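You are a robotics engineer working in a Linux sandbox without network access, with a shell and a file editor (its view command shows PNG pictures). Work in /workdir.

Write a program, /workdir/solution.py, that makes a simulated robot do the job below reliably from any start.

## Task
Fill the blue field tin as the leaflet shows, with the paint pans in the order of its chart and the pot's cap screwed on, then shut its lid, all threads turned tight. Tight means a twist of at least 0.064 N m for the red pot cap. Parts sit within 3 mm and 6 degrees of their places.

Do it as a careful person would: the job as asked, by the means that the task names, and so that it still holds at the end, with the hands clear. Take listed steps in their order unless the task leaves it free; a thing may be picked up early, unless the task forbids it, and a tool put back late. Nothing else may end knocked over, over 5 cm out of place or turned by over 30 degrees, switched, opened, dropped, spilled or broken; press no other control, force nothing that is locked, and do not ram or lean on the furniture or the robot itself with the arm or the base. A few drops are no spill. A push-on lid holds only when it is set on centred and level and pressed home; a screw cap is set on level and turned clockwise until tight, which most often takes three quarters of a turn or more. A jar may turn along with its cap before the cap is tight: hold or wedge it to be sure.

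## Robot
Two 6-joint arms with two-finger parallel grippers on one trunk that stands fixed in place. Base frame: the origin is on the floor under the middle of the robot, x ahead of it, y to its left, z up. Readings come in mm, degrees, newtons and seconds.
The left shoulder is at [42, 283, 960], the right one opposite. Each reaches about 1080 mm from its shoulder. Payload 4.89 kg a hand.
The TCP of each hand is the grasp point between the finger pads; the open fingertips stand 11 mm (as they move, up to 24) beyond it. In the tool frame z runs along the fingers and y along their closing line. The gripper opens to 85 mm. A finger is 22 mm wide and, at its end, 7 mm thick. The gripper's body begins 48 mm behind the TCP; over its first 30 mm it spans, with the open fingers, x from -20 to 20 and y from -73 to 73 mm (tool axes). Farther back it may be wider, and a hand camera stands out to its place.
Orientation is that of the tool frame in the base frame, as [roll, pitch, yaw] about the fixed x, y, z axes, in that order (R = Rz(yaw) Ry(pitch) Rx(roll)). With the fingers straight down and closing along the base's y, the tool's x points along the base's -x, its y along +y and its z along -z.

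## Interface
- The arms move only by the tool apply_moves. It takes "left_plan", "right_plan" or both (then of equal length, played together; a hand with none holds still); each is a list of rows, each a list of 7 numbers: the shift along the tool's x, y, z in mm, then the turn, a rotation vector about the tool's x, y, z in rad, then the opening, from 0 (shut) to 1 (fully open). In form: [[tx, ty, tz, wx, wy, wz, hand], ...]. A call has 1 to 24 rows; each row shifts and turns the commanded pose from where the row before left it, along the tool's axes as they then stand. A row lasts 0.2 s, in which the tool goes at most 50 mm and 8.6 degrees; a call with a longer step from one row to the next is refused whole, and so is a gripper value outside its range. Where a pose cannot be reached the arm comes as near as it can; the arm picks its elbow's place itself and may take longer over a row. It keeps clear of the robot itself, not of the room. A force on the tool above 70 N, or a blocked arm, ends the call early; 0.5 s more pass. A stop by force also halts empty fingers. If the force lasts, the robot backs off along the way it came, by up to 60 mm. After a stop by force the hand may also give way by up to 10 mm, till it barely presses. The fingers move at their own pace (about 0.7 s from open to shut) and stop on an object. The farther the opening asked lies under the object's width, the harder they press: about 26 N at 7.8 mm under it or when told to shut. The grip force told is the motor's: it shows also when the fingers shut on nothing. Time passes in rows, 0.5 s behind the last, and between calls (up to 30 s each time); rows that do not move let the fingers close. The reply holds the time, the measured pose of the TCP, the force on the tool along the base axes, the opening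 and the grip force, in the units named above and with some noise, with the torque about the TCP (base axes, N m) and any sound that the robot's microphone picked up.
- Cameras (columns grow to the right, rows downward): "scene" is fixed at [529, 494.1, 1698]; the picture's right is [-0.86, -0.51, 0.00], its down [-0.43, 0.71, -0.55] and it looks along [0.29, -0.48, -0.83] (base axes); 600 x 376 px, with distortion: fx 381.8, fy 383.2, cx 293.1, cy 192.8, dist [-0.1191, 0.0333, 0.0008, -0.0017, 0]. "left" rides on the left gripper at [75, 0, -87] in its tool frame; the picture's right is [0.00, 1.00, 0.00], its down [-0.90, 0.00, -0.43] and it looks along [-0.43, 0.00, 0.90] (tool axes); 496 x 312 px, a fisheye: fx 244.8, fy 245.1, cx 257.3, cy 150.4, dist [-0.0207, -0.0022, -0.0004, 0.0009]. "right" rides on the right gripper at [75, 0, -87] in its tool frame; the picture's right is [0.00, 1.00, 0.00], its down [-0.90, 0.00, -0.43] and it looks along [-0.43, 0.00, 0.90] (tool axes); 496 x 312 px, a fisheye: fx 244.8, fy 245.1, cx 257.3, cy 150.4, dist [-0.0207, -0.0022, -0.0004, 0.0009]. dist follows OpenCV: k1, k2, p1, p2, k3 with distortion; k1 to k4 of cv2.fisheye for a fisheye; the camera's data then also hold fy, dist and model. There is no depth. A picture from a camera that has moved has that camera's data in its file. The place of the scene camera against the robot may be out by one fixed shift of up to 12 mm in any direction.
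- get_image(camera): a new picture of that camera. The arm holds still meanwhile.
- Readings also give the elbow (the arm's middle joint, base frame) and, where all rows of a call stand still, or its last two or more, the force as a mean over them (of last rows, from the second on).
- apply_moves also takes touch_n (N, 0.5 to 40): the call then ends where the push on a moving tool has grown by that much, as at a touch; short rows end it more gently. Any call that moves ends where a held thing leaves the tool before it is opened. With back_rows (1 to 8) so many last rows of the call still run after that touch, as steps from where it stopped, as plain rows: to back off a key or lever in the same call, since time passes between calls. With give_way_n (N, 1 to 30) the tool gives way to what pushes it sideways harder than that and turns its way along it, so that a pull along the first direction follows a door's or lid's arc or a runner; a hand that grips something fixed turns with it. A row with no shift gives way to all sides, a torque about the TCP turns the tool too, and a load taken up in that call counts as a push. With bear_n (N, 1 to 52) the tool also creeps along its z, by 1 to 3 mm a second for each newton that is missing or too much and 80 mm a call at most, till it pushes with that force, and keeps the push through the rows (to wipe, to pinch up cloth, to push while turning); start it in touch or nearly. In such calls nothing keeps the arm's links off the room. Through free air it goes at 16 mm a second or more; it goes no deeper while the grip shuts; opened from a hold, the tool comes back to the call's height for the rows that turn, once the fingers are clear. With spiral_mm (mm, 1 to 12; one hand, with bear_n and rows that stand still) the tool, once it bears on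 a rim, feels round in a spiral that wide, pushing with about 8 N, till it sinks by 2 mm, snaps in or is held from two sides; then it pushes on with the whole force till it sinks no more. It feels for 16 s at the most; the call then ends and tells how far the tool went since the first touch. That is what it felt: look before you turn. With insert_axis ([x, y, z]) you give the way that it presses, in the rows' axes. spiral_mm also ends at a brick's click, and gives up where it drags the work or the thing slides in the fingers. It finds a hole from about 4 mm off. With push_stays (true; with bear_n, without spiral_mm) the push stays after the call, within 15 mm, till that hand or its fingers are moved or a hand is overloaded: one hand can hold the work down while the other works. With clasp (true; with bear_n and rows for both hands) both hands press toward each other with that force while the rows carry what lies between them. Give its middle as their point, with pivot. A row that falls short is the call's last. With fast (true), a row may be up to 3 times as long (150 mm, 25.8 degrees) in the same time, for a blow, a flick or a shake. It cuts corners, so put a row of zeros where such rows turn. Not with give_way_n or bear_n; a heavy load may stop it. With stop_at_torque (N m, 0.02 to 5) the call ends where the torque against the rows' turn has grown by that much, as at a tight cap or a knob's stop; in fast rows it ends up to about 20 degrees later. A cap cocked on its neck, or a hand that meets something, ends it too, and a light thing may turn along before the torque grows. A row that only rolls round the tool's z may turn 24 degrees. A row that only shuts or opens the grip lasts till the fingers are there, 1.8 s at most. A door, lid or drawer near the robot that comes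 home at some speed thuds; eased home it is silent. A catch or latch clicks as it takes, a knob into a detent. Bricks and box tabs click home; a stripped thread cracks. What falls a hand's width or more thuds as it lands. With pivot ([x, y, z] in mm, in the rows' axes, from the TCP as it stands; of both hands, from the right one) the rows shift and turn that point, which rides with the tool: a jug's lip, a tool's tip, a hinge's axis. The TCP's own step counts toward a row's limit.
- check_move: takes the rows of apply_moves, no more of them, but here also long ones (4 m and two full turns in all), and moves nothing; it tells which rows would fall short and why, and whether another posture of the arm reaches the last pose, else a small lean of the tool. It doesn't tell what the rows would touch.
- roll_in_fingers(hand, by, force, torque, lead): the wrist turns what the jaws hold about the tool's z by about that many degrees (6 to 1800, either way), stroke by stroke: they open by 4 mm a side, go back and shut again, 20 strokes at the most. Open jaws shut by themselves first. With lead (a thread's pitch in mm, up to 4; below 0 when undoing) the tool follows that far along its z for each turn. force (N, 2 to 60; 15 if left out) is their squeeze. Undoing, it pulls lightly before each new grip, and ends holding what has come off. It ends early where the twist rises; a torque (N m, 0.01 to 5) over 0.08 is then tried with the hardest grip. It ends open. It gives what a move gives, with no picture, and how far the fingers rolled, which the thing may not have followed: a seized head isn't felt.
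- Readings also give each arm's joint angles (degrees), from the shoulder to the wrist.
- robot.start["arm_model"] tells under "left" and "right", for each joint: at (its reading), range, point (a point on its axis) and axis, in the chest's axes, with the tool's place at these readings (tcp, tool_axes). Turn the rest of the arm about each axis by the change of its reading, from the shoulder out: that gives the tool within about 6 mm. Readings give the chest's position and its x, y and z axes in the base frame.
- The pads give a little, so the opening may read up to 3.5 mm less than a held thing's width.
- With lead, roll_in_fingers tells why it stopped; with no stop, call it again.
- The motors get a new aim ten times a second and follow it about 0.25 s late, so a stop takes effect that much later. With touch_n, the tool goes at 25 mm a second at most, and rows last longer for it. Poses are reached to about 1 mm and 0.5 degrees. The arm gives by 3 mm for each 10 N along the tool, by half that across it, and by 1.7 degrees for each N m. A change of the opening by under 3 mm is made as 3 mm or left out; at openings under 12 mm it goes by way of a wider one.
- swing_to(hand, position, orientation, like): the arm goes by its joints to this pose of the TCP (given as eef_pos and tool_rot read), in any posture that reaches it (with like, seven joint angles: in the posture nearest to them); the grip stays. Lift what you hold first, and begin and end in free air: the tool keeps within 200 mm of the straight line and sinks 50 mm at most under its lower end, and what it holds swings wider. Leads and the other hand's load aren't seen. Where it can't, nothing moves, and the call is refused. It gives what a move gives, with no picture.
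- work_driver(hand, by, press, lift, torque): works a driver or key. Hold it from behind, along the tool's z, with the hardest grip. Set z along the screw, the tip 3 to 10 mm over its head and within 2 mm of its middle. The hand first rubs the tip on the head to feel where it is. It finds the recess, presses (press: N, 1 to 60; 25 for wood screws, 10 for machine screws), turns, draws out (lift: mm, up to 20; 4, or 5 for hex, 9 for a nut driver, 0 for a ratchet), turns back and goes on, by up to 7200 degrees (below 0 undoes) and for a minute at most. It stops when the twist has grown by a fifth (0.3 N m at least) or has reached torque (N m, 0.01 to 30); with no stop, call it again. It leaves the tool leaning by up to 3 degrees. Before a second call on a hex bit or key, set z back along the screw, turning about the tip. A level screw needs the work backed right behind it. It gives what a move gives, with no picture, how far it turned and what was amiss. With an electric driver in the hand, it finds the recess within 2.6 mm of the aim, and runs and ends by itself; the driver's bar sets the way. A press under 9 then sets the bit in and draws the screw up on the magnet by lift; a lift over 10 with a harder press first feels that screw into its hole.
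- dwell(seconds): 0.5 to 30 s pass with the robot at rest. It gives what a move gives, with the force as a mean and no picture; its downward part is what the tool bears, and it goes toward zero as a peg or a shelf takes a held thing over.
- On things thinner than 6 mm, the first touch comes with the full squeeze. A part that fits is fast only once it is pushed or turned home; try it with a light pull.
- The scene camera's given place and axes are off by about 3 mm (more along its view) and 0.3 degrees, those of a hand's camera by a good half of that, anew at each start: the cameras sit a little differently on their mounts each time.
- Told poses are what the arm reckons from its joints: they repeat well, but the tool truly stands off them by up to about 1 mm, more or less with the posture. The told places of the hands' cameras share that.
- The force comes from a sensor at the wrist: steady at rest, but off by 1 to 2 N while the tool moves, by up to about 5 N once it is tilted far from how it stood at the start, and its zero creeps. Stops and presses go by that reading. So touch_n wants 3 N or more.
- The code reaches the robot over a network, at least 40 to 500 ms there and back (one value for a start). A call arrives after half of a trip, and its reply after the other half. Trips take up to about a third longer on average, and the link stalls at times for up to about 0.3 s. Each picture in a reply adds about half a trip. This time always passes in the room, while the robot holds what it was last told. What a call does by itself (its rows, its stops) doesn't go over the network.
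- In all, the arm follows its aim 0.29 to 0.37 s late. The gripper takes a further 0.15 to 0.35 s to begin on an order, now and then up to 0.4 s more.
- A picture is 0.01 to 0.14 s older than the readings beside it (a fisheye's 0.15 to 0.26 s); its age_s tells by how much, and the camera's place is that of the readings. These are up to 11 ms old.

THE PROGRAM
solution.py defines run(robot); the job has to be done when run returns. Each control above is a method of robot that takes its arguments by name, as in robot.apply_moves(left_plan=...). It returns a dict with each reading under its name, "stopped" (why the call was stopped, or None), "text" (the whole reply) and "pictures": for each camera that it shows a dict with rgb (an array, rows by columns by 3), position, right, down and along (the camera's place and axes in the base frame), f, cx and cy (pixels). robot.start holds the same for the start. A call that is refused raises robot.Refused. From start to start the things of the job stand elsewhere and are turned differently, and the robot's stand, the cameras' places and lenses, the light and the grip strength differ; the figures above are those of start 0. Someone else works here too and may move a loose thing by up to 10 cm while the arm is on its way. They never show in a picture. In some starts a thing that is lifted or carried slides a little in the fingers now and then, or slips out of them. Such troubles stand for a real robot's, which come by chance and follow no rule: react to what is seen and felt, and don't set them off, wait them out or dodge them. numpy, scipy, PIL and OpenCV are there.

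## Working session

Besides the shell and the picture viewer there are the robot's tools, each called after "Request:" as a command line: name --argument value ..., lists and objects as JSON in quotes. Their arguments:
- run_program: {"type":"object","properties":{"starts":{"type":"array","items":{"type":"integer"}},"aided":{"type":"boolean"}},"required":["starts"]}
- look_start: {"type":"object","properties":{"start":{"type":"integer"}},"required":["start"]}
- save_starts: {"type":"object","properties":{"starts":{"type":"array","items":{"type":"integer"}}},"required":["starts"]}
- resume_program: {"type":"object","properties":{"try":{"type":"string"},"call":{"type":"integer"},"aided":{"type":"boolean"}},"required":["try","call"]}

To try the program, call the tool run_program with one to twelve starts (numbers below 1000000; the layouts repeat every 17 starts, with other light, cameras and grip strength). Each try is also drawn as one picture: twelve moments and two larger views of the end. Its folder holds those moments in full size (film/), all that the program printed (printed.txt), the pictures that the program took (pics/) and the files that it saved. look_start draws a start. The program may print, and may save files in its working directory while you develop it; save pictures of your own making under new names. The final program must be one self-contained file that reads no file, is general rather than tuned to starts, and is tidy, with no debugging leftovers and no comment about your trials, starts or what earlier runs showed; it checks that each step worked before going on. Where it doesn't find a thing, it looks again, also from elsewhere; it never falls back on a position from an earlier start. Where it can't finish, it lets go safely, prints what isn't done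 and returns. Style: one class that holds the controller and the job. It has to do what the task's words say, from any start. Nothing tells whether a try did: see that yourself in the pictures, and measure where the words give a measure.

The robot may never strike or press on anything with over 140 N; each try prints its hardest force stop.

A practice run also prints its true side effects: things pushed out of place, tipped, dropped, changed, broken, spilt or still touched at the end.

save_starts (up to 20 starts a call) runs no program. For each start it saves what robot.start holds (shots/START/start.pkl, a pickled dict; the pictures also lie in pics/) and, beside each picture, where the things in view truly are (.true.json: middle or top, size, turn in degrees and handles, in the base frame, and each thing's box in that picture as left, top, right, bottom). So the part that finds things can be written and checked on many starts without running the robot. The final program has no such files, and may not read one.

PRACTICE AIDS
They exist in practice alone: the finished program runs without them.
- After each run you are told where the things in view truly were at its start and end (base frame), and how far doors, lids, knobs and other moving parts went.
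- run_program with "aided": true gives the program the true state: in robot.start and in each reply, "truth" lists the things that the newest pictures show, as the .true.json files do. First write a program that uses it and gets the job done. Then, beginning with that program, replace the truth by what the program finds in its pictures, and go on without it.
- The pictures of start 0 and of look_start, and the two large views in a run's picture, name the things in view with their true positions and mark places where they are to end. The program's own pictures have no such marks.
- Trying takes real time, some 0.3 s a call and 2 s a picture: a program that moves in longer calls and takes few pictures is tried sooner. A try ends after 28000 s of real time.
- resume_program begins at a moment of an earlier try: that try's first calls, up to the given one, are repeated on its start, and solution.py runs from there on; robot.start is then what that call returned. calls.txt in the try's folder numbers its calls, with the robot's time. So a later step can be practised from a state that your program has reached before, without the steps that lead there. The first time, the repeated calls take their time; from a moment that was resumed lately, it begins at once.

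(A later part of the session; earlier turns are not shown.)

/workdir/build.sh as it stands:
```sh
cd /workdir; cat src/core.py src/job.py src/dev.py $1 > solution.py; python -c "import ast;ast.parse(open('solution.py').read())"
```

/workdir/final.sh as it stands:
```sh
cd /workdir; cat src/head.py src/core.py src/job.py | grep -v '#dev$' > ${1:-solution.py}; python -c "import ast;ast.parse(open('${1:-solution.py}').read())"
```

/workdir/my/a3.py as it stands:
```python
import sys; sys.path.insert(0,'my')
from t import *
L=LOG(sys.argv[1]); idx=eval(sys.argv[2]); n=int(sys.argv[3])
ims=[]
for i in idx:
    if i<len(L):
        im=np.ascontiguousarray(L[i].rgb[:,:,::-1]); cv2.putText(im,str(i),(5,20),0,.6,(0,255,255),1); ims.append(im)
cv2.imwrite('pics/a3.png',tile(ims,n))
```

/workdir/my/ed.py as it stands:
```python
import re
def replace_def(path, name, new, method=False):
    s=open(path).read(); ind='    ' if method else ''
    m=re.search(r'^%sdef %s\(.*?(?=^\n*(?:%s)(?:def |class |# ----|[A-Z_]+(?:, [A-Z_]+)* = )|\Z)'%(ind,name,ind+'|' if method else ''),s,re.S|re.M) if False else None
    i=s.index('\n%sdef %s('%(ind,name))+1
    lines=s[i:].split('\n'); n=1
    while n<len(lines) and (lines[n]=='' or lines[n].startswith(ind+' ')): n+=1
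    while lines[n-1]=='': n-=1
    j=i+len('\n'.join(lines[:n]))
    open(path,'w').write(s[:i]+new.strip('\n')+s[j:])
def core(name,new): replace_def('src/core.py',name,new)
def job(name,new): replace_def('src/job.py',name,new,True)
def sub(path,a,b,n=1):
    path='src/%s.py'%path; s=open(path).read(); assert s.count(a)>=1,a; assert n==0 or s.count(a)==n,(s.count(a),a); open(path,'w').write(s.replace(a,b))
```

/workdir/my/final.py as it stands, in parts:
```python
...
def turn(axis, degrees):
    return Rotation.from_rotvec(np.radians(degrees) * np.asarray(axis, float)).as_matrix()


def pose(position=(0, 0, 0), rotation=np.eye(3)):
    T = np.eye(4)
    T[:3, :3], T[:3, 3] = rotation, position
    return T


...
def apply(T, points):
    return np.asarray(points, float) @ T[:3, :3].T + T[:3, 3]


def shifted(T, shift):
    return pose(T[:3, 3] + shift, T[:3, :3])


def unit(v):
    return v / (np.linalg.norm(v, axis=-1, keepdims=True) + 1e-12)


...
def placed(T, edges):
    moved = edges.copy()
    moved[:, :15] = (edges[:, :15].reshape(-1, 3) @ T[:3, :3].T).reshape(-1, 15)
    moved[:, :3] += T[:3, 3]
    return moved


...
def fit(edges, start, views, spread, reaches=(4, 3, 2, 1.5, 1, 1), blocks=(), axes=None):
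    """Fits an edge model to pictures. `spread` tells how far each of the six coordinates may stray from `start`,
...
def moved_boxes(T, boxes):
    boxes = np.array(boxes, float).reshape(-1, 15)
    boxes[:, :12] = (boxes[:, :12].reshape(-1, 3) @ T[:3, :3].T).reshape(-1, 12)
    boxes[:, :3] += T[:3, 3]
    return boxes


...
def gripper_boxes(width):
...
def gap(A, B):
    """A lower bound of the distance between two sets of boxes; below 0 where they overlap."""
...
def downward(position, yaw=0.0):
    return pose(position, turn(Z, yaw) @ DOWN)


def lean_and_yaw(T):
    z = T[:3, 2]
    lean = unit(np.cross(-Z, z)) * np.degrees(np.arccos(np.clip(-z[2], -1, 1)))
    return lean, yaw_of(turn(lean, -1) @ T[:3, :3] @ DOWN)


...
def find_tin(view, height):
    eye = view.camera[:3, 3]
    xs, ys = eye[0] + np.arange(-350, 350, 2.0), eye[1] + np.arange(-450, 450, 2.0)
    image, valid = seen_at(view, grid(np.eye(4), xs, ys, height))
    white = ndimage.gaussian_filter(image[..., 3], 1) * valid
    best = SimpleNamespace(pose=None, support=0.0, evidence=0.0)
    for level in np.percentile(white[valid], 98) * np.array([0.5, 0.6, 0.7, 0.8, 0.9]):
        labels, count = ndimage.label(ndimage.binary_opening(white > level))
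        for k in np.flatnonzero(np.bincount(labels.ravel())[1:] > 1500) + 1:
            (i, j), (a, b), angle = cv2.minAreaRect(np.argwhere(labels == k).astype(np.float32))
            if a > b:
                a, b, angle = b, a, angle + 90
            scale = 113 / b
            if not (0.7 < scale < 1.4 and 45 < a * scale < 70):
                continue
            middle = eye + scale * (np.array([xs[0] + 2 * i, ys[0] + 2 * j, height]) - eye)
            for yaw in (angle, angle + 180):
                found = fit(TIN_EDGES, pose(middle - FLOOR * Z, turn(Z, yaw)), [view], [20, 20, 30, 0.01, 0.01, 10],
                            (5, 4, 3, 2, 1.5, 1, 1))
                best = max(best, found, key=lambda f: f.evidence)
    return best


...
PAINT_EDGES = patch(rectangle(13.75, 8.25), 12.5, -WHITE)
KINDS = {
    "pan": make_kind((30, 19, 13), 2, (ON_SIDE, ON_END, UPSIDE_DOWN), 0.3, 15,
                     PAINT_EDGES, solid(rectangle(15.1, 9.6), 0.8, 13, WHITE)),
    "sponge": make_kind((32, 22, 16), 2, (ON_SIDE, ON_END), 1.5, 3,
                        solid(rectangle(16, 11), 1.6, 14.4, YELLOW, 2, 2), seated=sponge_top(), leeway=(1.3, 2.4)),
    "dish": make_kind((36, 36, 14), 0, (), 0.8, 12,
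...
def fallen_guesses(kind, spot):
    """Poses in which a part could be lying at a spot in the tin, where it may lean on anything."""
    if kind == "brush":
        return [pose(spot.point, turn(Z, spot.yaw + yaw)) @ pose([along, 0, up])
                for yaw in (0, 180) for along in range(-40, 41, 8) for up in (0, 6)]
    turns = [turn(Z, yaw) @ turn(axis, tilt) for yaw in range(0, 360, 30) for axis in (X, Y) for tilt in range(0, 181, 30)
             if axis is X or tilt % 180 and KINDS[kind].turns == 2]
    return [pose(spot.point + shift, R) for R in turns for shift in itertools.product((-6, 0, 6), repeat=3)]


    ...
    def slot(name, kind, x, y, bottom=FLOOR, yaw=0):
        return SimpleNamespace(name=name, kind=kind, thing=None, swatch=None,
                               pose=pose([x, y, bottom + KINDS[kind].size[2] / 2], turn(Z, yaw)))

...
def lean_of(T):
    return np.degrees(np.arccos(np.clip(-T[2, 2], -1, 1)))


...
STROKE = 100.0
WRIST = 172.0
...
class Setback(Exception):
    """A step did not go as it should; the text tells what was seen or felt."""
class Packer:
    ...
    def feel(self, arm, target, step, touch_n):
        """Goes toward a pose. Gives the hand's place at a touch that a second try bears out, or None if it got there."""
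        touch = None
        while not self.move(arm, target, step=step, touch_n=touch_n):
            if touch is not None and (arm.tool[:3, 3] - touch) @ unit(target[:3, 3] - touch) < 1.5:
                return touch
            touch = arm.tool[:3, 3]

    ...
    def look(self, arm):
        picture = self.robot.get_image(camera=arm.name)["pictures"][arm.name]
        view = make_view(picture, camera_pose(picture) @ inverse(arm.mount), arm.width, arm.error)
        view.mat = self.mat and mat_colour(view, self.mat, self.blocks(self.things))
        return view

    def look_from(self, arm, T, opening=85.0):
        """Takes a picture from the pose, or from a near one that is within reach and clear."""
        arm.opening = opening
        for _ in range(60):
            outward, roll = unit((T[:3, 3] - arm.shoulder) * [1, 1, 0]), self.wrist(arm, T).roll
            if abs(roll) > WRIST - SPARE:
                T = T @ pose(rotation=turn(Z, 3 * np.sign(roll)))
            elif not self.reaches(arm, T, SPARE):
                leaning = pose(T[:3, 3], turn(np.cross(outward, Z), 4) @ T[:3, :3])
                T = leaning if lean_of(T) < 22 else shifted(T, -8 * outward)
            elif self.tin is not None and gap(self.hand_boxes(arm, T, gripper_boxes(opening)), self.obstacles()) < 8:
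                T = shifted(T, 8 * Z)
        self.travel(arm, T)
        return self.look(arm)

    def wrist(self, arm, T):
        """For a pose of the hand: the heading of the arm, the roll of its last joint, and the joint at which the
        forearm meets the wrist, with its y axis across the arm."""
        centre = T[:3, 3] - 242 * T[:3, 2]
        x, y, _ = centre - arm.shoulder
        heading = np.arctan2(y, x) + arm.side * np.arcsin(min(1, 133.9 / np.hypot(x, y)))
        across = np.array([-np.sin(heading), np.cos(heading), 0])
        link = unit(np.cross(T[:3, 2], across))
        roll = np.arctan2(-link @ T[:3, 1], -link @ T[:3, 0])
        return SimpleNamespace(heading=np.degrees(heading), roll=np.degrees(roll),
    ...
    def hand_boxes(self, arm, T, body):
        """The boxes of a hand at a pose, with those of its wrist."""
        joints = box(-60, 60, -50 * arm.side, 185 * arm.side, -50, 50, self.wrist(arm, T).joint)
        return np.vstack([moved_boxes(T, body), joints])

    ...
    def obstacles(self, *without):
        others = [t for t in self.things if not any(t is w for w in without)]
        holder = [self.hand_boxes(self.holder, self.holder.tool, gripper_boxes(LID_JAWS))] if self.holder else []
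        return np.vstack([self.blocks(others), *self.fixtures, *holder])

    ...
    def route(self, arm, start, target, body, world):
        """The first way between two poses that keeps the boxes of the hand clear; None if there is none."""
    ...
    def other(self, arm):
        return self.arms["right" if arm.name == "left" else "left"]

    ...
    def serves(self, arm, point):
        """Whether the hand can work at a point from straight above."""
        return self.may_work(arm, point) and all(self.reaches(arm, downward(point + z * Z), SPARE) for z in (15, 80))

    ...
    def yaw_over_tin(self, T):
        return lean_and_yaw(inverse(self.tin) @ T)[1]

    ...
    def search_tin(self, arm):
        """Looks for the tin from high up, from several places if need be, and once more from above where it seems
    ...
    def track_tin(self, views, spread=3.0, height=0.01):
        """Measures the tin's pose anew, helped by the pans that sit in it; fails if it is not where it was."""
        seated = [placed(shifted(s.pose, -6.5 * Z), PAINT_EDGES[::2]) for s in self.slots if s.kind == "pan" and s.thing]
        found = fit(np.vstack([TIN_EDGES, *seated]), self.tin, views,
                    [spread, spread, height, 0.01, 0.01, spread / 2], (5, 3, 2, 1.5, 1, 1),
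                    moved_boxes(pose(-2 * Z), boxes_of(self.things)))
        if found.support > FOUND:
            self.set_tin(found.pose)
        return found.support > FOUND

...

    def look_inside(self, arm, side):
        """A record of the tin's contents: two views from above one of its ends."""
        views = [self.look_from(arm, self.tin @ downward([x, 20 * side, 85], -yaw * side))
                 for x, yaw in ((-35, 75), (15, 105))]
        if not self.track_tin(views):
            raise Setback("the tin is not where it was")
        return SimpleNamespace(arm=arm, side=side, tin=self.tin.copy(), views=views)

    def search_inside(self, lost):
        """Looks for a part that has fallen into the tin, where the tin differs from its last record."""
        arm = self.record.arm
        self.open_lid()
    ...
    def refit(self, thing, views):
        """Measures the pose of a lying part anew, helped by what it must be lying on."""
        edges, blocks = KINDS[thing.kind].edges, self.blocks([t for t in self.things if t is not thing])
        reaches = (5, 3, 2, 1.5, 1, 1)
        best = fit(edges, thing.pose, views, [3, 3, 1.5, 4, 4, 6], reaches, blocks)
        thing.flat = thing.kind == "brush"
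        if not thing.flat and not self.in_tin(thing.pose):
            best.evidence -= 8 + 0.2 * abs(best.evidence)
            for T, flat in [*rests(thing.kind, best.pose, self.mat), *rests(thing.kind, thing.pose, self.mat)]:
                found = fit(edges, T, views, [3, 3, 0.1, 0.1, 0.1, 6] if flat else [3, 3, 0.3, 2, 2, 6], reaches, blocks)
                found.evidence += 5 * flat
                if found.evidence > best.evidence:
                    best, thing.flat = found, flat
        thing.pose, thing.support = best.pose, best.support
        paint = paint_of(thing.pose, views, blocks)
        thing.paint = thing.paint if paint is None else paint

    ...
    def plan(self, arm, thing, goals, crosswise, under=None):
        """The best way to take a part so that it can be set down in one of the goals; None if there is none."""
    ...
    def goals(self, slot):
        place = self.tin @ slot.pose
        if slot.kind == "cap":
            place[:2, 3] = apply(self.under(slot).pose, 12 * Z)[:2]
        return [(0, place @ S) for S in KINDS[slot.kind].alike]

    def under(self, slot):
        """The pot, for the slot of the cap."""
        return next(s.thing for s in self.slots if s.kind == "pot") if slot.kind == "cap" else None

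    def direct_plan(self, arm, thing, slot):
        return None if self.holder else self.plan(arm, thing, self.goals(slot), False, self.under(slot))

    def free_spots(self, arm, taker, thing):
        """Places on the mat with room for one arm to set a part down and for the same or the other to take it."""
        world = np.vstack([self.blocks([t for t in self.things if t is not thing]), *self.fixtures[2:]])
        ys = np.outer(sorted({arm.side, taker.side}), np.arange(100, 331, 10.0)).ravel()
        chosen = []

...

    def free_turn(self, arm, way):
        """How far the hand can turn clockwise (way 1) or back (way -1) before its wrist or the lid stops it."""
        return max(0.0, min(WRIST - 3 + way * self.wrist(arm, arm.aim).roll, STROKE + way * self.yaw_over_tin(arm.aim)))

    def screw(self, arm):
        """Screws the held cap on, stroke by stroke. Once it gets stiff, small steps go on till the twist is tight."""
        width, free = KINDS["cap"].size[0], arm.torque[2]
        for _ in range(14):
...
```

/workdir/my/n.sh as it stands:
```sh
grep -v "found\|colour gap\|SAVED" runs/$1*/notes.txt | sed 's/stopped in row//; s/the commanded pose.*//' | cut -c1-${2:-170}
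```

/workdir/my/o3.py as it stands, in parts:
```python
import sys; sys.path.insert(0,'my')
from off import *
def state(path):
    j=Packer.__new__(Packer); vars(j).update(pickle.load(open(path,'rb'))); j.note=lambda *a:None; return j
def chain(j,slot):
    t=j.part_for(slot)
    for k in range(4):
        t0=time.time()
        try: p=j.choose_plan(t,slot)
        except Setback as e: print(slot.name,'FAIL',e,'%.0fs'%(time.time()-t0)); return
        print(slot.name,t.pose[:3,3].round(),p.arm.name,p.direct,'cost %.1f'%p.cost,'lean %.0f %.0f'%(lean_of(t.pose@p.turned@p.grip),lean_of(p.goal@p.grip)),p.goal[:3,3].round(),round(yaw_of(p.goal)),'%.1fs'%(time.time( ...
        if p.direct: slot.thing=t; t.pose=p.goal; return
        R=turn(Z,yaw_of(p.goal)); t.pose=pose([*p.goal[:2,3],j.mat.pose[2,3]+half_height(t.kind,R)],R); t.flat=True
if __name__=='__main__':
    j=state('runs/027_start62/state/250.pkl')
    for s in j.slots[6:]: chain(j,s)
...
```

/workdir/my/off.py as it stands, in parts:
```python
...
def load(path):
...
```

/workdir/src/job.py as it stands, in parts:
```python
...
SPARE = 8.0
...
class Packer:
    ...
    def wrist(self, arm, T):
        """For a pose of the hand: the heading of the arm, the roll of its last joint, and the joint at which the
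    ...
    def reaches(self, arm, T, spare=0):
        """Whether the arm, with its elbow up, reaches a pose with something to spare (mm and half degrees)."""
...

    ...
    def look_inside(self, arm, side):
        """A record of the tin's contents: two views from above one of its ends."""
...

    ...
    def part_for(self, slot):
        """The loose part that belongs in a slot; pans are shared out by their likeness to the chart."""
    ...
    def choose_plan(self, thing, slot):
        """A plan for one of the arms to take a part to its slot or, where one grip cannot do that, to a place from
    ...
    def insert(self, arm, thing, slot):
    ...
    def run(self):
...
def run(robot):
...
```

```bash
cd /workdir && cat my/off.py; cat > my/o6.py <<'E'
import sys; sys.path.insert(0,'my')
from o3 import *
j=state('runs/029_start96/state/219.pkl'); arm=j.arms['right']; s=j.slots[5]; t=j.part_for(s)
p=j.choose_plan(t,s); t.pose=p.goal
arm.aim=arm.tool=shifted(p.goal@p.grip,35*Z); arm.opening=arm.width=35
def go(a,*path,**k):
    print('  go',[(T[:3,3].round(),round(lean_of(T)),round(lean_and_yaw(T)[1]),round(j.wrist(a,T).roll)) for T in path]); a.aim=a.tool=path[-1]
j.go=go; j.look=lambda a:None; j.track_tin=lambda v:True
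tr=j.travel
def travel(a,T):
    w=j.wrist(a,T); print('target',T[:3,3].round(),lean_of(T),lean_and_yaw(T),w.roll,j.reaches(a,T,SPARE),812-np.linalg.norm(np.cross(w.joint[:3,3]-a.shoulder,w.joint[:3,1]))); tr(a,T)
j.travel=travel
print(arm.aim[:3,3],j.wrist(arm,arm.aim).roll)
try: j.look_inside(arm,-1)
except Setback as e: print(e)
E
python my/o6.py
```

```text
import sys,pickle,time,glob; sys.path.insert(0,'.')
from solution import *
def load(path):
    j=Packer.__new__(Packer); vars(j).update(pickle.load(open(path,'rb'))); j.lid=getattr(j,'lid',118.0); j.doubts=[]; j.holder=None
    slope=j.mat.pose@pose([j.mat.half[0]+16,0,-8],turn(Y,-52)); j.leaflet=[box(-5,320,480,20,-60,5,slope)]; j.fixtures[2]=j.leaflet[0]
    def go(arm,*path,**k):
        arm.aim=arm.tool=path[-1]; arm.width=arm.opening; j.paths.append(len(path))
    def play(arm,poses,**k):
        arm.aim=arm.tool=poses[-1]; arm.width=arm.opening; bad=[i for i,T in enumerate(poses) if not j.reaches(arm,T)]
        if bad: print('UNREACHABLE',bad)
    j.play=play; j.track_tin=lambda *a:True
    j.paths=[]; j.go=go; j.look=lambda arm:None; j.note=lambda *a:None
    return j
def thing(j,kind,x,y,yaw,tilt=0,z=None):
    R=turn(Y,tilt)@turn(Z,yaw); lv=0 if x<150 else -8
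    return SimpleNamespace(kind=kind,pose=j.tin@pose([x,y,lv+half_height(kind,R)],R),flat=tilt==0,paint=None,support=1)
def attempt(j,t,slot):
    j.things.append(t); t0=time.time()
    try:
        p=j.choose_plan(t,slot); T=t.pose@p.turned@p.grip
        out='%s direct %s cost %.1f lean %s yaw %.0f w %.0f goal lean %.0f'%(p.arm.name,p.direct,p.cost,lean_and_yaw(T)[0].round(),lean_and_yaw(T)[1],p.width,lean_of(p.goal@p.grip))
        a=p.arm; a.aim=a.tool=j.waiting_pose(a); a.opening=p.opening; j.paths=[]
        j.travel(a,backed_off(T,45)); a.aim=shifted(T,35*Z); a.load=t; a.held=inverse(p.grip); a.width=a.opening=p.width
        try: j.travel(a,shifted(p.goal@p.grip,34*Z))
        finally: a.load=None
        out+=' paths %s'%j.paths
    except Setback as e: out=locals().get('out','')+' FAIL '+str(e)
    j.things=[x for x in j.things if x is not t]; return out+' (%.0fs)'%(time.time()-t0)
if __name__=='__main__':
    j=load('runs/021_start37/state/252.pkl')
    for a in j.arms.values(): a.aim=a.tool=j.waiting_pose(a)
    j.take_stock=lambda *a:None
    look=j.look_from
    def lf(a,T,*k):
        look(a,T,*k); print(a.name,apply(inverse(j.tin),a.aim[:3,3]).round(),lean_of(a.aim).round(),apply(inverse(j.tin),(a.aim@a.mount)[:3,3]).round(),j.paths[-1])
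    j.look_from=lf
    j.search_behind()
    print(attempt(j,thing(j,'pan',165,-37,110,33),j.slots[5]))
    for yaw in (0,45): print(attempt(j,thing(j,'pan',180,-10,yaw,0),j.slots[5]))
    print(attempt(j,thing(j,'pan',120,50,30,0),j.slots[5]),j.holder.name); j.search_behind()
    j.open_lid()
    j=load('runs/021_start42/state/190.pkl'); j.things=[t for t in j.things if over_edge(j.behind_lid(),t.pose[:3,3])>0]
    for a in j.arms.values(): a.aim=a.tool=j.waiting_pose(a)
    print(attempt(j,thing(j,'pan',160,-134,63,23),j.slots[5]),bool(j.holder)); print(attempt(j,thing(j,'cap',160,-78,0,24),j.slots[4]),bool(j.holder))
[838.4  37.5 826.6] 67.45090176637325
target [900.   2. 843.] 11.99873774448325 (array([  5.4, -10.7,   0. ]), np.float64(-105.64315162003676)) -123.86083843932909 True 23.395168188098523
  go [(array([838.,  38., 843.]), 0, 89, 67), (array([900.,   2., 843.]), 12, -106, -124)]
target [850.   3. 843.] 0.007181193781011597 (array([ 0.,  0., -0.]), np.float64(-75.64389460326075)) -95.20243493274064 True 15.660651209706657
  go [(array([850.,   3., 843.]), 0, -76, -95)]
```

```bash
cd /workdir && cp -r src my/src_before_e18 && cat > my/e18.py <<'E'
import sys; sys.path.insert(0,'my')
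from ed import *
job('look_from','''
    def look_from(self, arm, T, opening=85.0):
        """Takes a picture from the pose, or from a near one that the hand can get to."""
        arm.opening = opening
        inward = unit((arm.shoulder - T[:3, 3]) * [1, 1, 0])
        self.travel(arm, *(self.eased(arm, shifted(T, d * (Z + inward))) for d in (0, 20, 40)))
        return self.look(arm)

    def eased(self, arm, T):
        """A pose near the given one that is within reach and clear."""
        for _ in range(60):
            outward, roll = unit((T[:3, 3] - arm.shoulder) * [1, 1, 0]), self.wrist(arm, T).roll
            hand = self.hand_boxes(arm, T, gripper_boxes(arm.opening))
            if abs(roll) > WRIST - SPARE:
                T = T @ pose(rotation=turn(Z, 3 * np.sign(roll)))
            elif not self.reaches(arm, T, SPARE):
                leaning = pose(T[:3, 3], turn(np.cross(outward, Z), 4) @ T[:3, :3])
                T = leaning if lean_of(T) < 22 else shifted(T, -8 * outward)
            elif self.tin is not None and gap(hand, self.obstacles()) < 8:
                T = shifted(T, 8 * Z)
            else:
                break
        return T
''')
job('travel','''
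    def travel(self, arm, *targets):
        """Goes to the first of the poses to which a way keeps the hand and its load clear of everything known."""
        if self.tin is None:
            return self.go(arm, targets[0], rest=2)
        body = gripper_boxes(max(arm.opening, arm.width))
        if arm.load:
            body = np.vstack([body, moved_boxes(arm.held, KINDS[arm.load.kind].box)])
        for target in targets:
            path = self.route(arm, arm.aim, target, body, self.obstacles(arm.load))
            if path:
                return self.go(arm, *path, step=30 if arm.load else 40, rest=2)
        raise Setback(f"the {arm.name} hand has no free way")
''')
job('look_inside','''
    def look_inside(self, arm, side):
        """A record of the tin's contents: two views from above one of its ends."""
        for _ in range(2):
            views = [self.look_from(arm, self.tin @ downward([x, 20 * side, 85], -yaw * side))
                     for x, yaw in ((-35, 75), (15, 105))]
            if self.track_tin(views):
                return SimpleNamespace(arm=arm, side=side, tin=self.tin.copy(), views=views)
            self.search_tin(arm)
        raise Setback("the tin cannot be measured")
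''')
job('direct_plan','''
    def direct_plan(self, arm, thing, slot):
        """A plan to take a part straight to its slot. The cap is left to an arm that can stand upright over it."""
        point = apply(self.tin, slot.pose[:3, 3])
        if self.holder or slot.kind == "cap" and self.serves(self.other(arm), point) > self.serves(arm, point):
            return None
        return self.plan(arm, thing, self.goals(slot), False, self.under(slot))
''')
job('free_turn','''
    def free_turn(self, arm, way):
        """How far the hand can turn clockwise (way 1) or back (way -1) before its wrist or the lid stops it.
        A leaning hand would swing its wrist out, so it only starts the thread."""
        limit = min(WRIST - 3 + way * self.wrist(arm, arm.aim).roll, STROKE + way * self.yaw_over_tin(arm.aim))
        return np.clip(limit, 0, 10 if way > 0 and lean_of(arm.aim) > 6 else np.inf)
''')
sub('job','''        """Goes toward a pose. Gives the hand's place at a touch that a second try bears out, or None if it got there."""''','''        """Goes toward a pose. Gives the hand's place at a touch that a second try bears out; None if it got there."""''')
sub('job','''        seated = [placed(shifted(s.pose, -6.5 * Z), PAINT_EDGES[::2]) for s in self.slots if s.kind == "pan" and s.thing]
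''','''        filled = [slot for slot in self.slots if slot.kind == "pan" and slot.thing]
        seated = [placed(shifted(slot.pose, -6.5 * Z), PAINT_EDGES[::2]) for slot in filled]
''')
sub('job','''                found = fit(edges, T, views, [3, 3, 0.1, 0.1, 0.1, 6] if flat else [3, 3, 0.3, 2, 2, 6], reaches, blocks)
''','''                spread = [3, 3, 0.1, 0.1, 0.1, 6] if flat else [3, 3, 0.3, 2, 2, 6]
                found = fit(edges, T, views, spread, reaches, blocks)
''')
sub('core','''    turns = [turn(Z, yaw) @ turn(axis, tilt) for yaw in range(0, 360, 30) for axis in (X, Y) for tilt in range(0, 181, 30)
             if axis is X or tilt % 180 and KINDS[kind].turns == 2]
''','''    turns = [turn(Z, yaw) @ turn(axis, tilt) for yaw in range(0, 360, 30) for axis in (X, Y)
             for tilt in range(0, 181, 30) if axis is X or tilt % 180 and KINDS[kind].turns == 2]
''')
sub('core','''        labels, count = ndimage.label(ndimage.binary_opening(white > level))''','''        labels, _ = ndimage.label(ndimage.binary_opening(white > level))''')
E
python my/e18.py && sh build.sh && sh final.sh my/final.py && awk 'length>120{print FILENAME": "FNR}' my/final.py; python -m pyflakes my/final.py 2>&1 | head; python my/o6.py; cat > my/o7.py <<'E'
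import sys; sys.path.insert(0,'my')
from o3 import *
for p in ['runs/029_start79/state/531.pkl','runs/029_start96/state/648.pkl','runs/029_start71/state/466.pkl']:
    j=state(p)
    for s in j.slots[15:]: chain(j,s)
E
python my/o7.py
```

```text
python3.13: No module named pyflakes
[838.4  37.5 826.6] 67.45090176637325
cap [ 897. -381.  762.] right False cost 9.8 lean 20 10 [ 738. -176.  764.] -60 24.7s
cap [ 738. -176.  764.] left True cost 5.0 lean 10 10 [841.  76. 789.] -166 2.1s
brush [903. 235. 769.] left True cost 7.7 lean 9 10 [867. -24. 778.] -91 0.4s
cap [ 899. -380.  762.] right False cost 15.7 lean 20 18 [766. 145. 767.] 180 31.5s
cap [766. 145. 764.] left True cost 5.3 lean 10 10 [840.  70. 788.] -166 1.9s
brush [904. 234. 768.] left True cost 7.8 lean 9 10 [867. -30. 778.] -91 0.4s
cap [ 911. -116.  764.] right True cost 5.0 lean 10 10 [819. -44. 788.] -90 1.4s
brush [903. 284. 769.] left True cost 2.9 lean 0 0 [790.  55. 778.] 90 0.2sTraceback (most recent call last):
  File "/workdir/my/o6.py", line 14, in <module>
    try: j.look_inside(arm,-1)
         ~~~~~~~~~~~~~^^^^^^^^
  File "/workdir/solution.py", line 1059, in look_inside
    views = [self.look_from(arm, self.tin @ downward([x, 20 * side, 85], -yaw * side))
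             ~~~~~~~~~~~~~~^^^^^^^^^^^^^^^^^^^^^^^^^^^^^^^^^^^^^^^^^^^^^^^^^^^^^^^^^^^
  File "/workdir/solution.py", line 823, in look_from
    self.travel(arm, *(self.eased(arm, shifted(T, d * (Z + inward))) for d in (0, 20, 40)))
    ~~~~~~~~~~~^^^^^^^^^^^^^^^^^^^^^^^^^^^^^^^^^^^^^^^^^^^^^^^^^^^^^^^^^^^^^^^^^^^^^^^^^^^^
TypeError: travel() takes 2 positional arguments but 4 were given
```

```bash
cd /workdir && ls runs/029_start68/film runs/029_start68/pics | tail -22; python - <<'E'
import cv2,glob
ims=[]
for r in ['68','71','73','75','76','77','80','82','96']:
    f=sorted(glob.glob(f'runs/029_start{r}/pics/*scene.png'))[-1]
    im=cv2.imread(f); cv2.putText(im,r,(5,20),0,.6,(0,255,255),1); ims.append(im)
import numpy as np
cv2.imwrite('pics/ends.png',np.vstack([np.hstack(ims[i:i+3]) for i in (0,3,6)]))
E
```

```text
576_right.json
576_right.png
578_right.json
578_right.png
581_right.json
581_right.png
583_right.json
583_right.png
586_left.json
586_left.png
593_left.json
593_left.png
595_left.json
595_left.png
605_left.json
605_left.png
607_left.json
607_left.png
610_right.json
610_right.png
627_scene.json
627_scene.png
```

View /workdir/pics/ends.png

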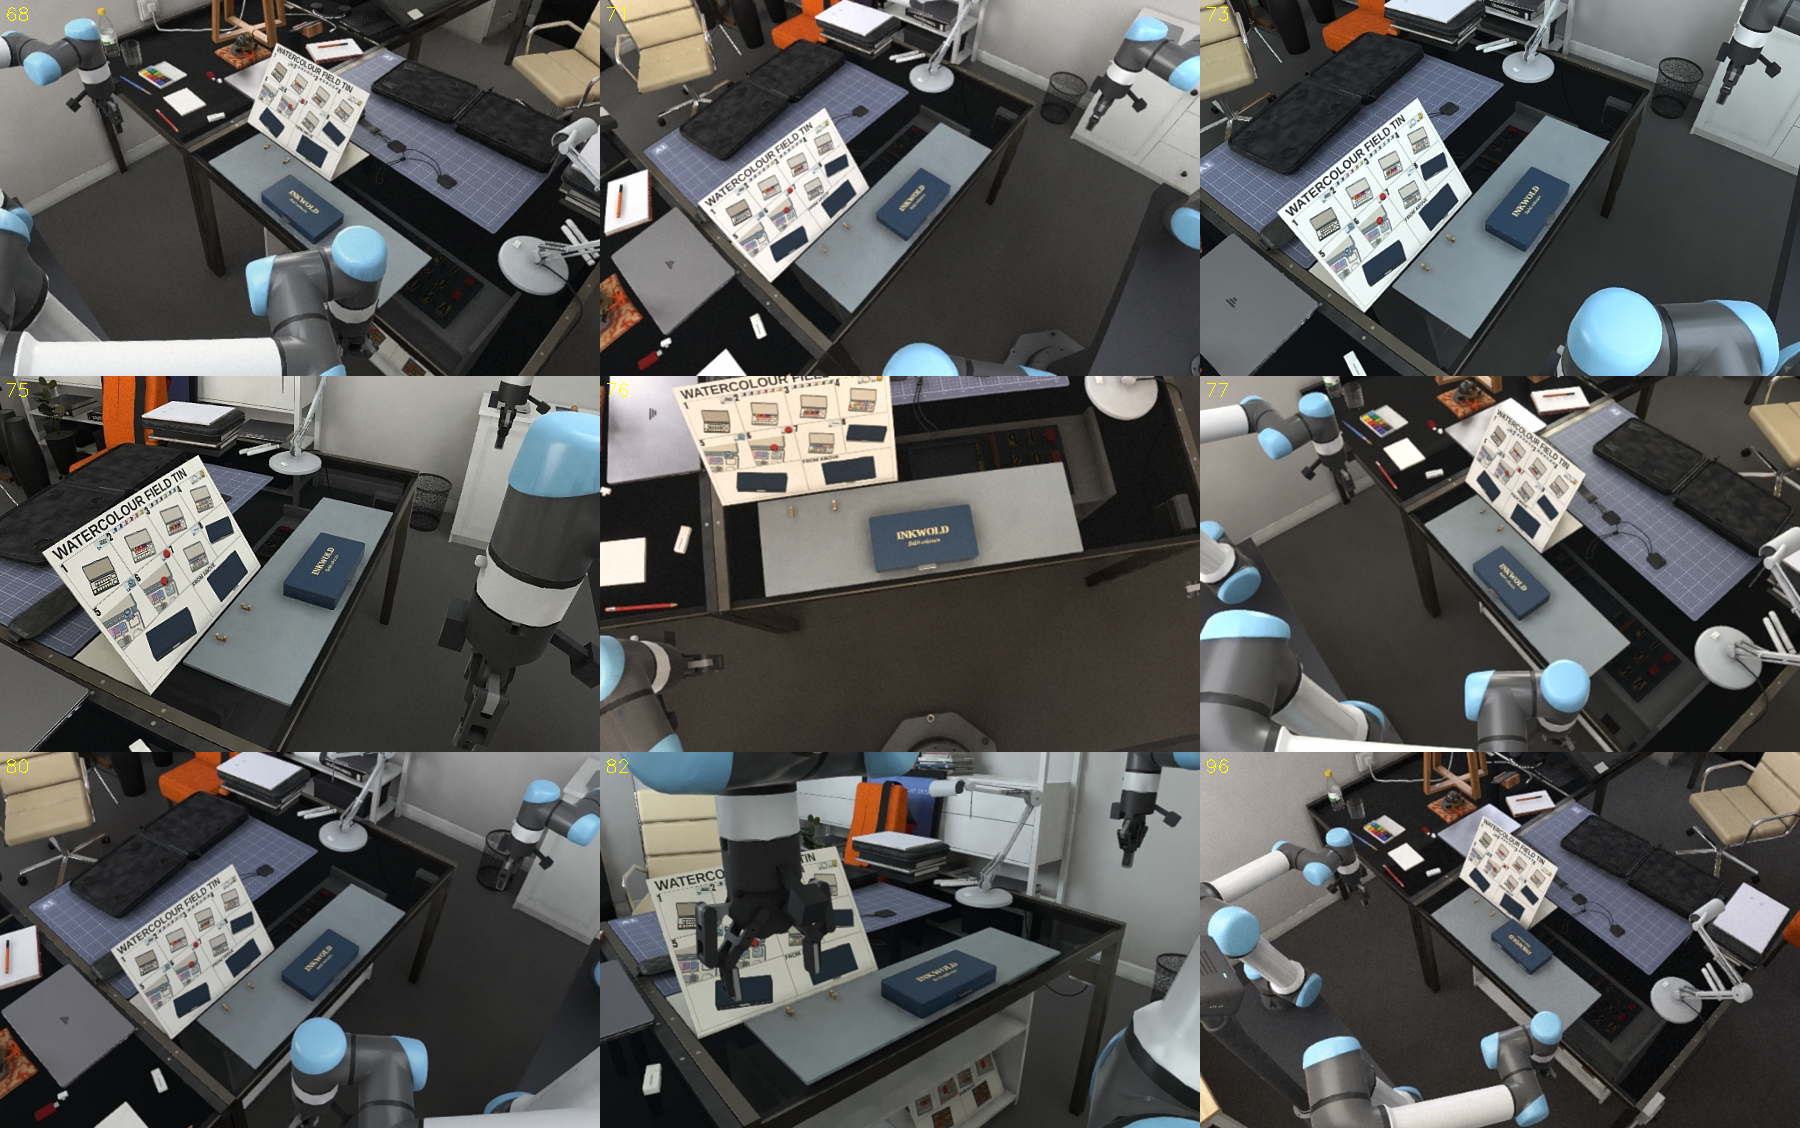

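View /workdir/runs/029_start96/film.png

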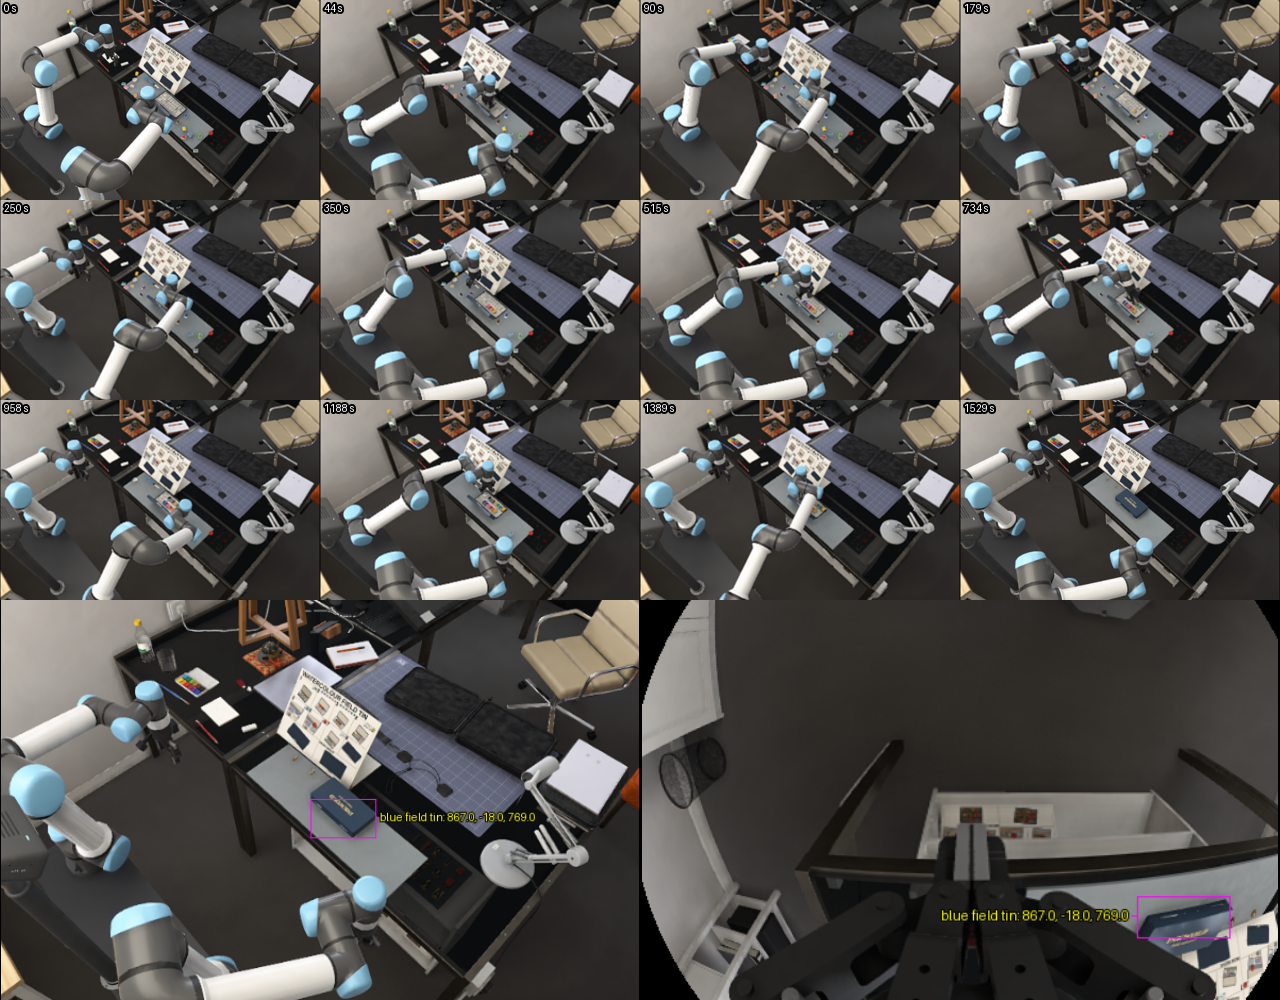

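```bash
cd /workdir && python - <<'E'
import cv2,glob,numpy as np
ims=[]
for r,(x,y) in {'82':(338,222),'75':(322,195),'76':(322,162),'73':(327,210)}.items():
    im=cv2.imread(sorted(glob.glob(f'runs/029_start{r}/pics/*scene.png'))[-1])
    c=im[y-55:y+55,x-80:x+80].astype(float); c=255*(c/255)**0.6
    ims.append(cv2.resize(c.astype(np.uint8),None,fx=4,fy=4,interpolation=cv2.INTER_CUBIC))
cv2.imwrite('pics/ends2.png',np.vstack([np.hstack(ims[:2]),np.hstack(ims[2:])]))
E
cat > my/x6.py <<'E'
def _rest(j):
    for a in j.arms.values(): a.chart = None
    j.prepare = lambda: None
    j.run()
RESUME=('/workdir/runs/029_start79/state/531.pkl',531,_rest)
E
sh build.sh my/x6.py
```

```text
(no output)
```

View /workdir/pics/ends2.png

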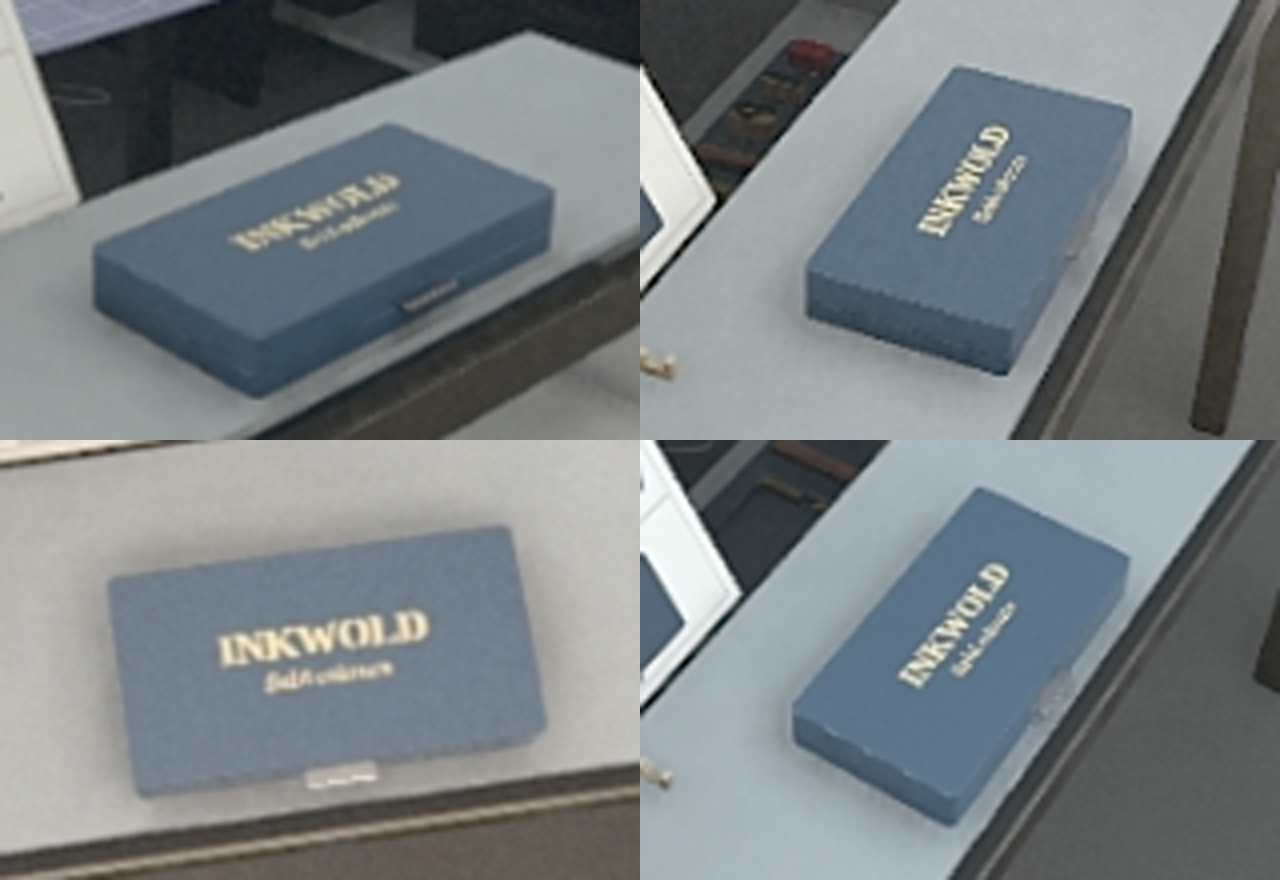

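Request:
resume_program --try "029_start79" --call 531 --aided true

```text
start 79: the program ran to its end; ended at 1645 s after 139 calls; force stops 0; side effects: none; picture: runs/030_start79/film.png
truly, at the start (base frame, mm): blue field tin middle [863.0, -15.0, 769.0], turned 89.0 degrees; yellow paint pan middle [782.0, -230.0, 764.0], turned -30.0 degrees; orange paint pan middle [721.0, 222.0, 764.0], turned 147.0 degrees; red paint pan middle [732.0, -273.0, 764.0], turned 21.0 degrees; pink paint pan middle [721.0, 334.0, 764.0], turned 15.0 degrees; purple paint pan middle [820.0, 238.0, 764.0], turned -103.0 degrees; blue paint pan middle [874.0, -165.0, 764.0], turned -67.0 degrees; teal paint pan middle [734.0, 383.0, 756.0], turned -136.0 degrees; green paint pan middle [821.0, -345.0, 764.0], turned 124.0 degrees; beige paint pan middle [766.0, 311.0, 764.0], turned -148.0 degrees; brown paint pan middle [794.0, -162.0, 764.0], turned 106.0 degrees; grey paint pan middle [722.0, -395.0, 756.0], turned 48.0 degrees; black paint pan middle [760.0, 200.0, 764.0], turned -177.0 degrees; small wiping sponge middle [882.0, 392.0, 758.0], turned -52.0 degrees; little mixing dish middle [822.0, 346.0, 765.0], turned 56.0 degrees; square water pot middle [781.0, -290.0, 770.0], turned -85.0 degrees
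truly, at the end (base frame, mm): blue field tin middle [867.0, -12.0, 769.0], turned 89.0 degrees; yellow paint pan middle [840.0, -80.0, 768.0], turned 88.0 degrees; orange paint pan middle [841.0, -57.0, 768.0], turned -92.0 degrees; red paint pan middle [841.0, -35.0, 768.0], turned -91.0 degrees; pink paint pan middle [842.0, -13.0, 768.0], turned 89.0 degrees; purple paint pan middle [843.0, 10.0, 768.0], turned -92.0 degrees; blue paint pan middle [843.0, 33.0, 768.0], turned 89.0 degrees; teal paint pan middle [894.0, -81.0, 768.0], turned 89.0 degrees; green paint pan middle [895.0, -59.0, 768.0], turned -92.0 degrees; beige paint pan middle [895.0, -36.0, 768.0], turned -91.0 degrees; brown paint pan middle [896.0, -14.0, 768.0], turned 88.0 degrees; grey paint pan middle [897.0, 9.0, 768.0], turned 88.0 degrees; black paint pan middle [897.0, 31.0, 768.0], turned -91.0 degrees; small wiping sponge middle [896.0, -112.0, 770.0], turned -91.0 degrees; little mixing dish middle [901.0, 74.0, 769.0], turned 145.0 degrees; square water pot middle [842.0, 76.0, 774.0], turned -3.0 degrees
Trying again: the left hand has no free way.
Trying again: the cap is not where it was.
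elf.fill_all(self.slots[:-1])
    ~~~~~~~~~~~~~^^^^^^^^^^^^^^^^^
  File "solution.py", line 1615, in fill_all
    self.fill(slot)
    ~~~~~~~~~^^^^^^
  File "solution.py", line 1607, in fill
    self.save(slot.name)  #dev
    ~~~~~~~~~^^^^^^^^^^^
  File "solution.py", line 1728, in _save
    pickle.dump({k: v for k, v in vars(self).items() if k != 'robot'}, open('state/%d.pkl' % CALLS[0], 'wb')); self.note('SAVED', name)
    ~~~~~~~~~~~^^^^^^^^^^^^^^^^^^^^^^^^^^^^^^^^^^^^^^^^^^^^^^^^^^^^^^^^^^^^^^^^^^^^^^^^^^^^^^^^^^^^^^^^^^^^^^
AttributeError: Can't get local object '_rest.<locals>.<lambda>'

real 1871 s, 670 calls, 27 pictures
```

```bash
cd /workdir; sh my/n.sh 030_start79 200 | head -90; python my/a3.py 030_start79 'range(0,27)' 5
```

```text
 535  1289 p1   close look 0.95  29.32 [ 0.4  0.5 -0.5 -0.6  0.9 -0.8]
 535  1289 p1   PLAN cap right False 9.25  [ 19.3   0.8  -0.  -92. ] [ 5.  -8.7  0.  30. ] 42.00 [-0.3  0.  21.8]
 537  1315 p2   close look 0.92  29.54 [-0.1  0.2 -0.   0.3 -0.7 -1.1]
 542  1325 p2   gripped 27.90 33.80 [-0.9 -0.6 -0.6 -0.3  0.1  0.1]
 544  1327 p3   held 0.93 [-0.2 -0.2 -0.1  0.  -1.1 -0. ]
 557  1355 p6   PLAN cap left True 5.03 flat [ 4.9 -8.7  0.  29.2] [ -9.7  -2.3   0.  -76.4] 42.00 [-0.3  0.  23.8]
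 561  1370 p7   close look 0.97 flat 0.00 [-0.4  0.3 -0.5 -0.   0.  -0.5]
 566  1380 p7   gripped 27.90 33.40 [-0.4 -0.1 -0.   0.1  0.1  0.3]
 568  1382 p8   held 0.93 [ 0.2  0.5  0.1 -0.   0.2  0. ]
 568  1382 p8   SETBACK the left hand has no free way
 578  1412 p9   tin 0.83 [ 0.5 -0.2  0.2]
 589  1437 p14  PLAN cap left True 0.01 flat [-0.   0.   0.   0.4] [-0.   0.   0.  -1.2] 42.00 [ 0.   0.  21.7]
 591  1449 p15  close look 0.00 flat 0.00 [ 0.  0. -0.  0. -0. -0.]
 591  1449 p15  SETBACK the cap is not where it was
 595  1462 p16  tin 0.81 [ 0.  -0.1 -0. ]
 606  1486 p21  PLAN cap left True 0.02 flat [-0.  -0.   0.   1.3] [-0.   0.   0.  -1.2] 42.00 [ 0.   0.  21.7]
 608  1500 p22  close look 0.95 flat 0.00 [-0.1  0.3 -0.   0.   0.  -0.4]
 612  1508 p22  gripped 27.60 33.90 [ 0.1 -0.2 -0.2 -0.   0.3  0.1]
 614  1510 p23  held 0.95 [-0.1  0.4  0.  -0.  -0.1 -0. ]
 617  1518 p24  held 0.96 [-0.   0.1 -0.  -0.  -0.6 -0. ]
 617  1518 p24  tin 0.73 [-0.2  0.2  0. ]
 623  1531 p24  pressed [-0.  -0.1  0.1] [ 0.4 -0.4 -0.3] [-2.5  0.9 10.1] [ 5. 14.  0.] 178.80
 624  1532 p24  stroke [-26.6  87.8  52.1] 176.30 [-1.   0.2  9.2] [ 7. 24.  3.]
 629  1547 p24  stroke [-26.9  87.5  47.5] 176.40 [ 1.6 -1.3  7.6] [-2.  9.  2.]
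 634  1561 p24  stroke [-26.9  87.5  47.6] 176.30 [ 1.6 -1.7  8. ] [4. 7. 3.]
 639  1576 p24  stroke [-26.6  87.4  46.7] 176.30 [-1.3 -0.4  8.7] [11. 13.  3.]
 645  1590 p24  stroke [-26.8  86.9  47.1] 176.10 [1.4 0.  8.2] [ 5. 14.  3.]
 651  1607 p24  stroke [-26.1  86.9  46.9] 176.00 [-1.4 -0.8  8.5] [ 2. 12.  4.]
 656      REPLY left joints allow a turn about the tool's z of: [90.0, -250.0] |  4 (left hand): the torque grew by the amount asked; 
 656  1618 p24  stiff [-26.2  86.9  48.4] -91.40 [ 7. 15. -7.]
 657  1620 p24  step -93.40 [-1.3  0.2  8.6] [ 9. 21.  2.] 0.00
 658  1622 p24  step -95.40 [-1.2  0.1  6.9] [ 6. 18.  5.] 0.00
 659  1624 p24  step -97.30 [-1.8  0.4  8.8] [ 8. 17.  7.] 0.00
 660  1626 p24  step -99.30 [-1.4  0.2  8.7] [11. 25.  7.] 0.00
 661  1628 p24  step -101.30 [-1.4  0.2  8.6] [11. 24.  7.] 0.00
 662  1631 p24  step -103.20 [-1.5  0.1  8.6] [12. 22. 11.] 0.00
 663  1633 p24  step -105.10 [-1.2  0.   8.9] [12. 25. 12.] 0.00
 664  1635 p24  step -107.20 [-1.3  0.   8.8] [13. 25. 14.] 0.00
 670  1645 p26  tin 0.74 [-0.9  0.2 -0.4]
 670  1645 p26  check cap 0.97 [ 0.4 -0.1 -0.1  0.  -0.   0. ]
Traceback (most recent call last):
  File "solution.py", line 1744, in run
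    RESUME[2](job)
    ~~~~~~~~~^^^^^
  File "solution.py", line 1757, in _rest
    j.run()
    ~~~~~^^
  File "solution.py", line 1696, in run
    self.fill_all(self.slots[:-1])
    ~~~~~~~~~~~~~^^^^^^^^^^^^^^^^^
  File "solution.py", line 1615, in fill_all
    self.fill(slot)
    ~~~~~~~~~^^^^^^
  File "solution.py", line 1607, in fill
    self.save(slot.name)  #dev
    ~~~~~~~~~^^^^^^^^^^^
  File "solution.py", line 1728, in _save
AttributeError: Can't get local object '_rest.<locals>.<lambda>'
```

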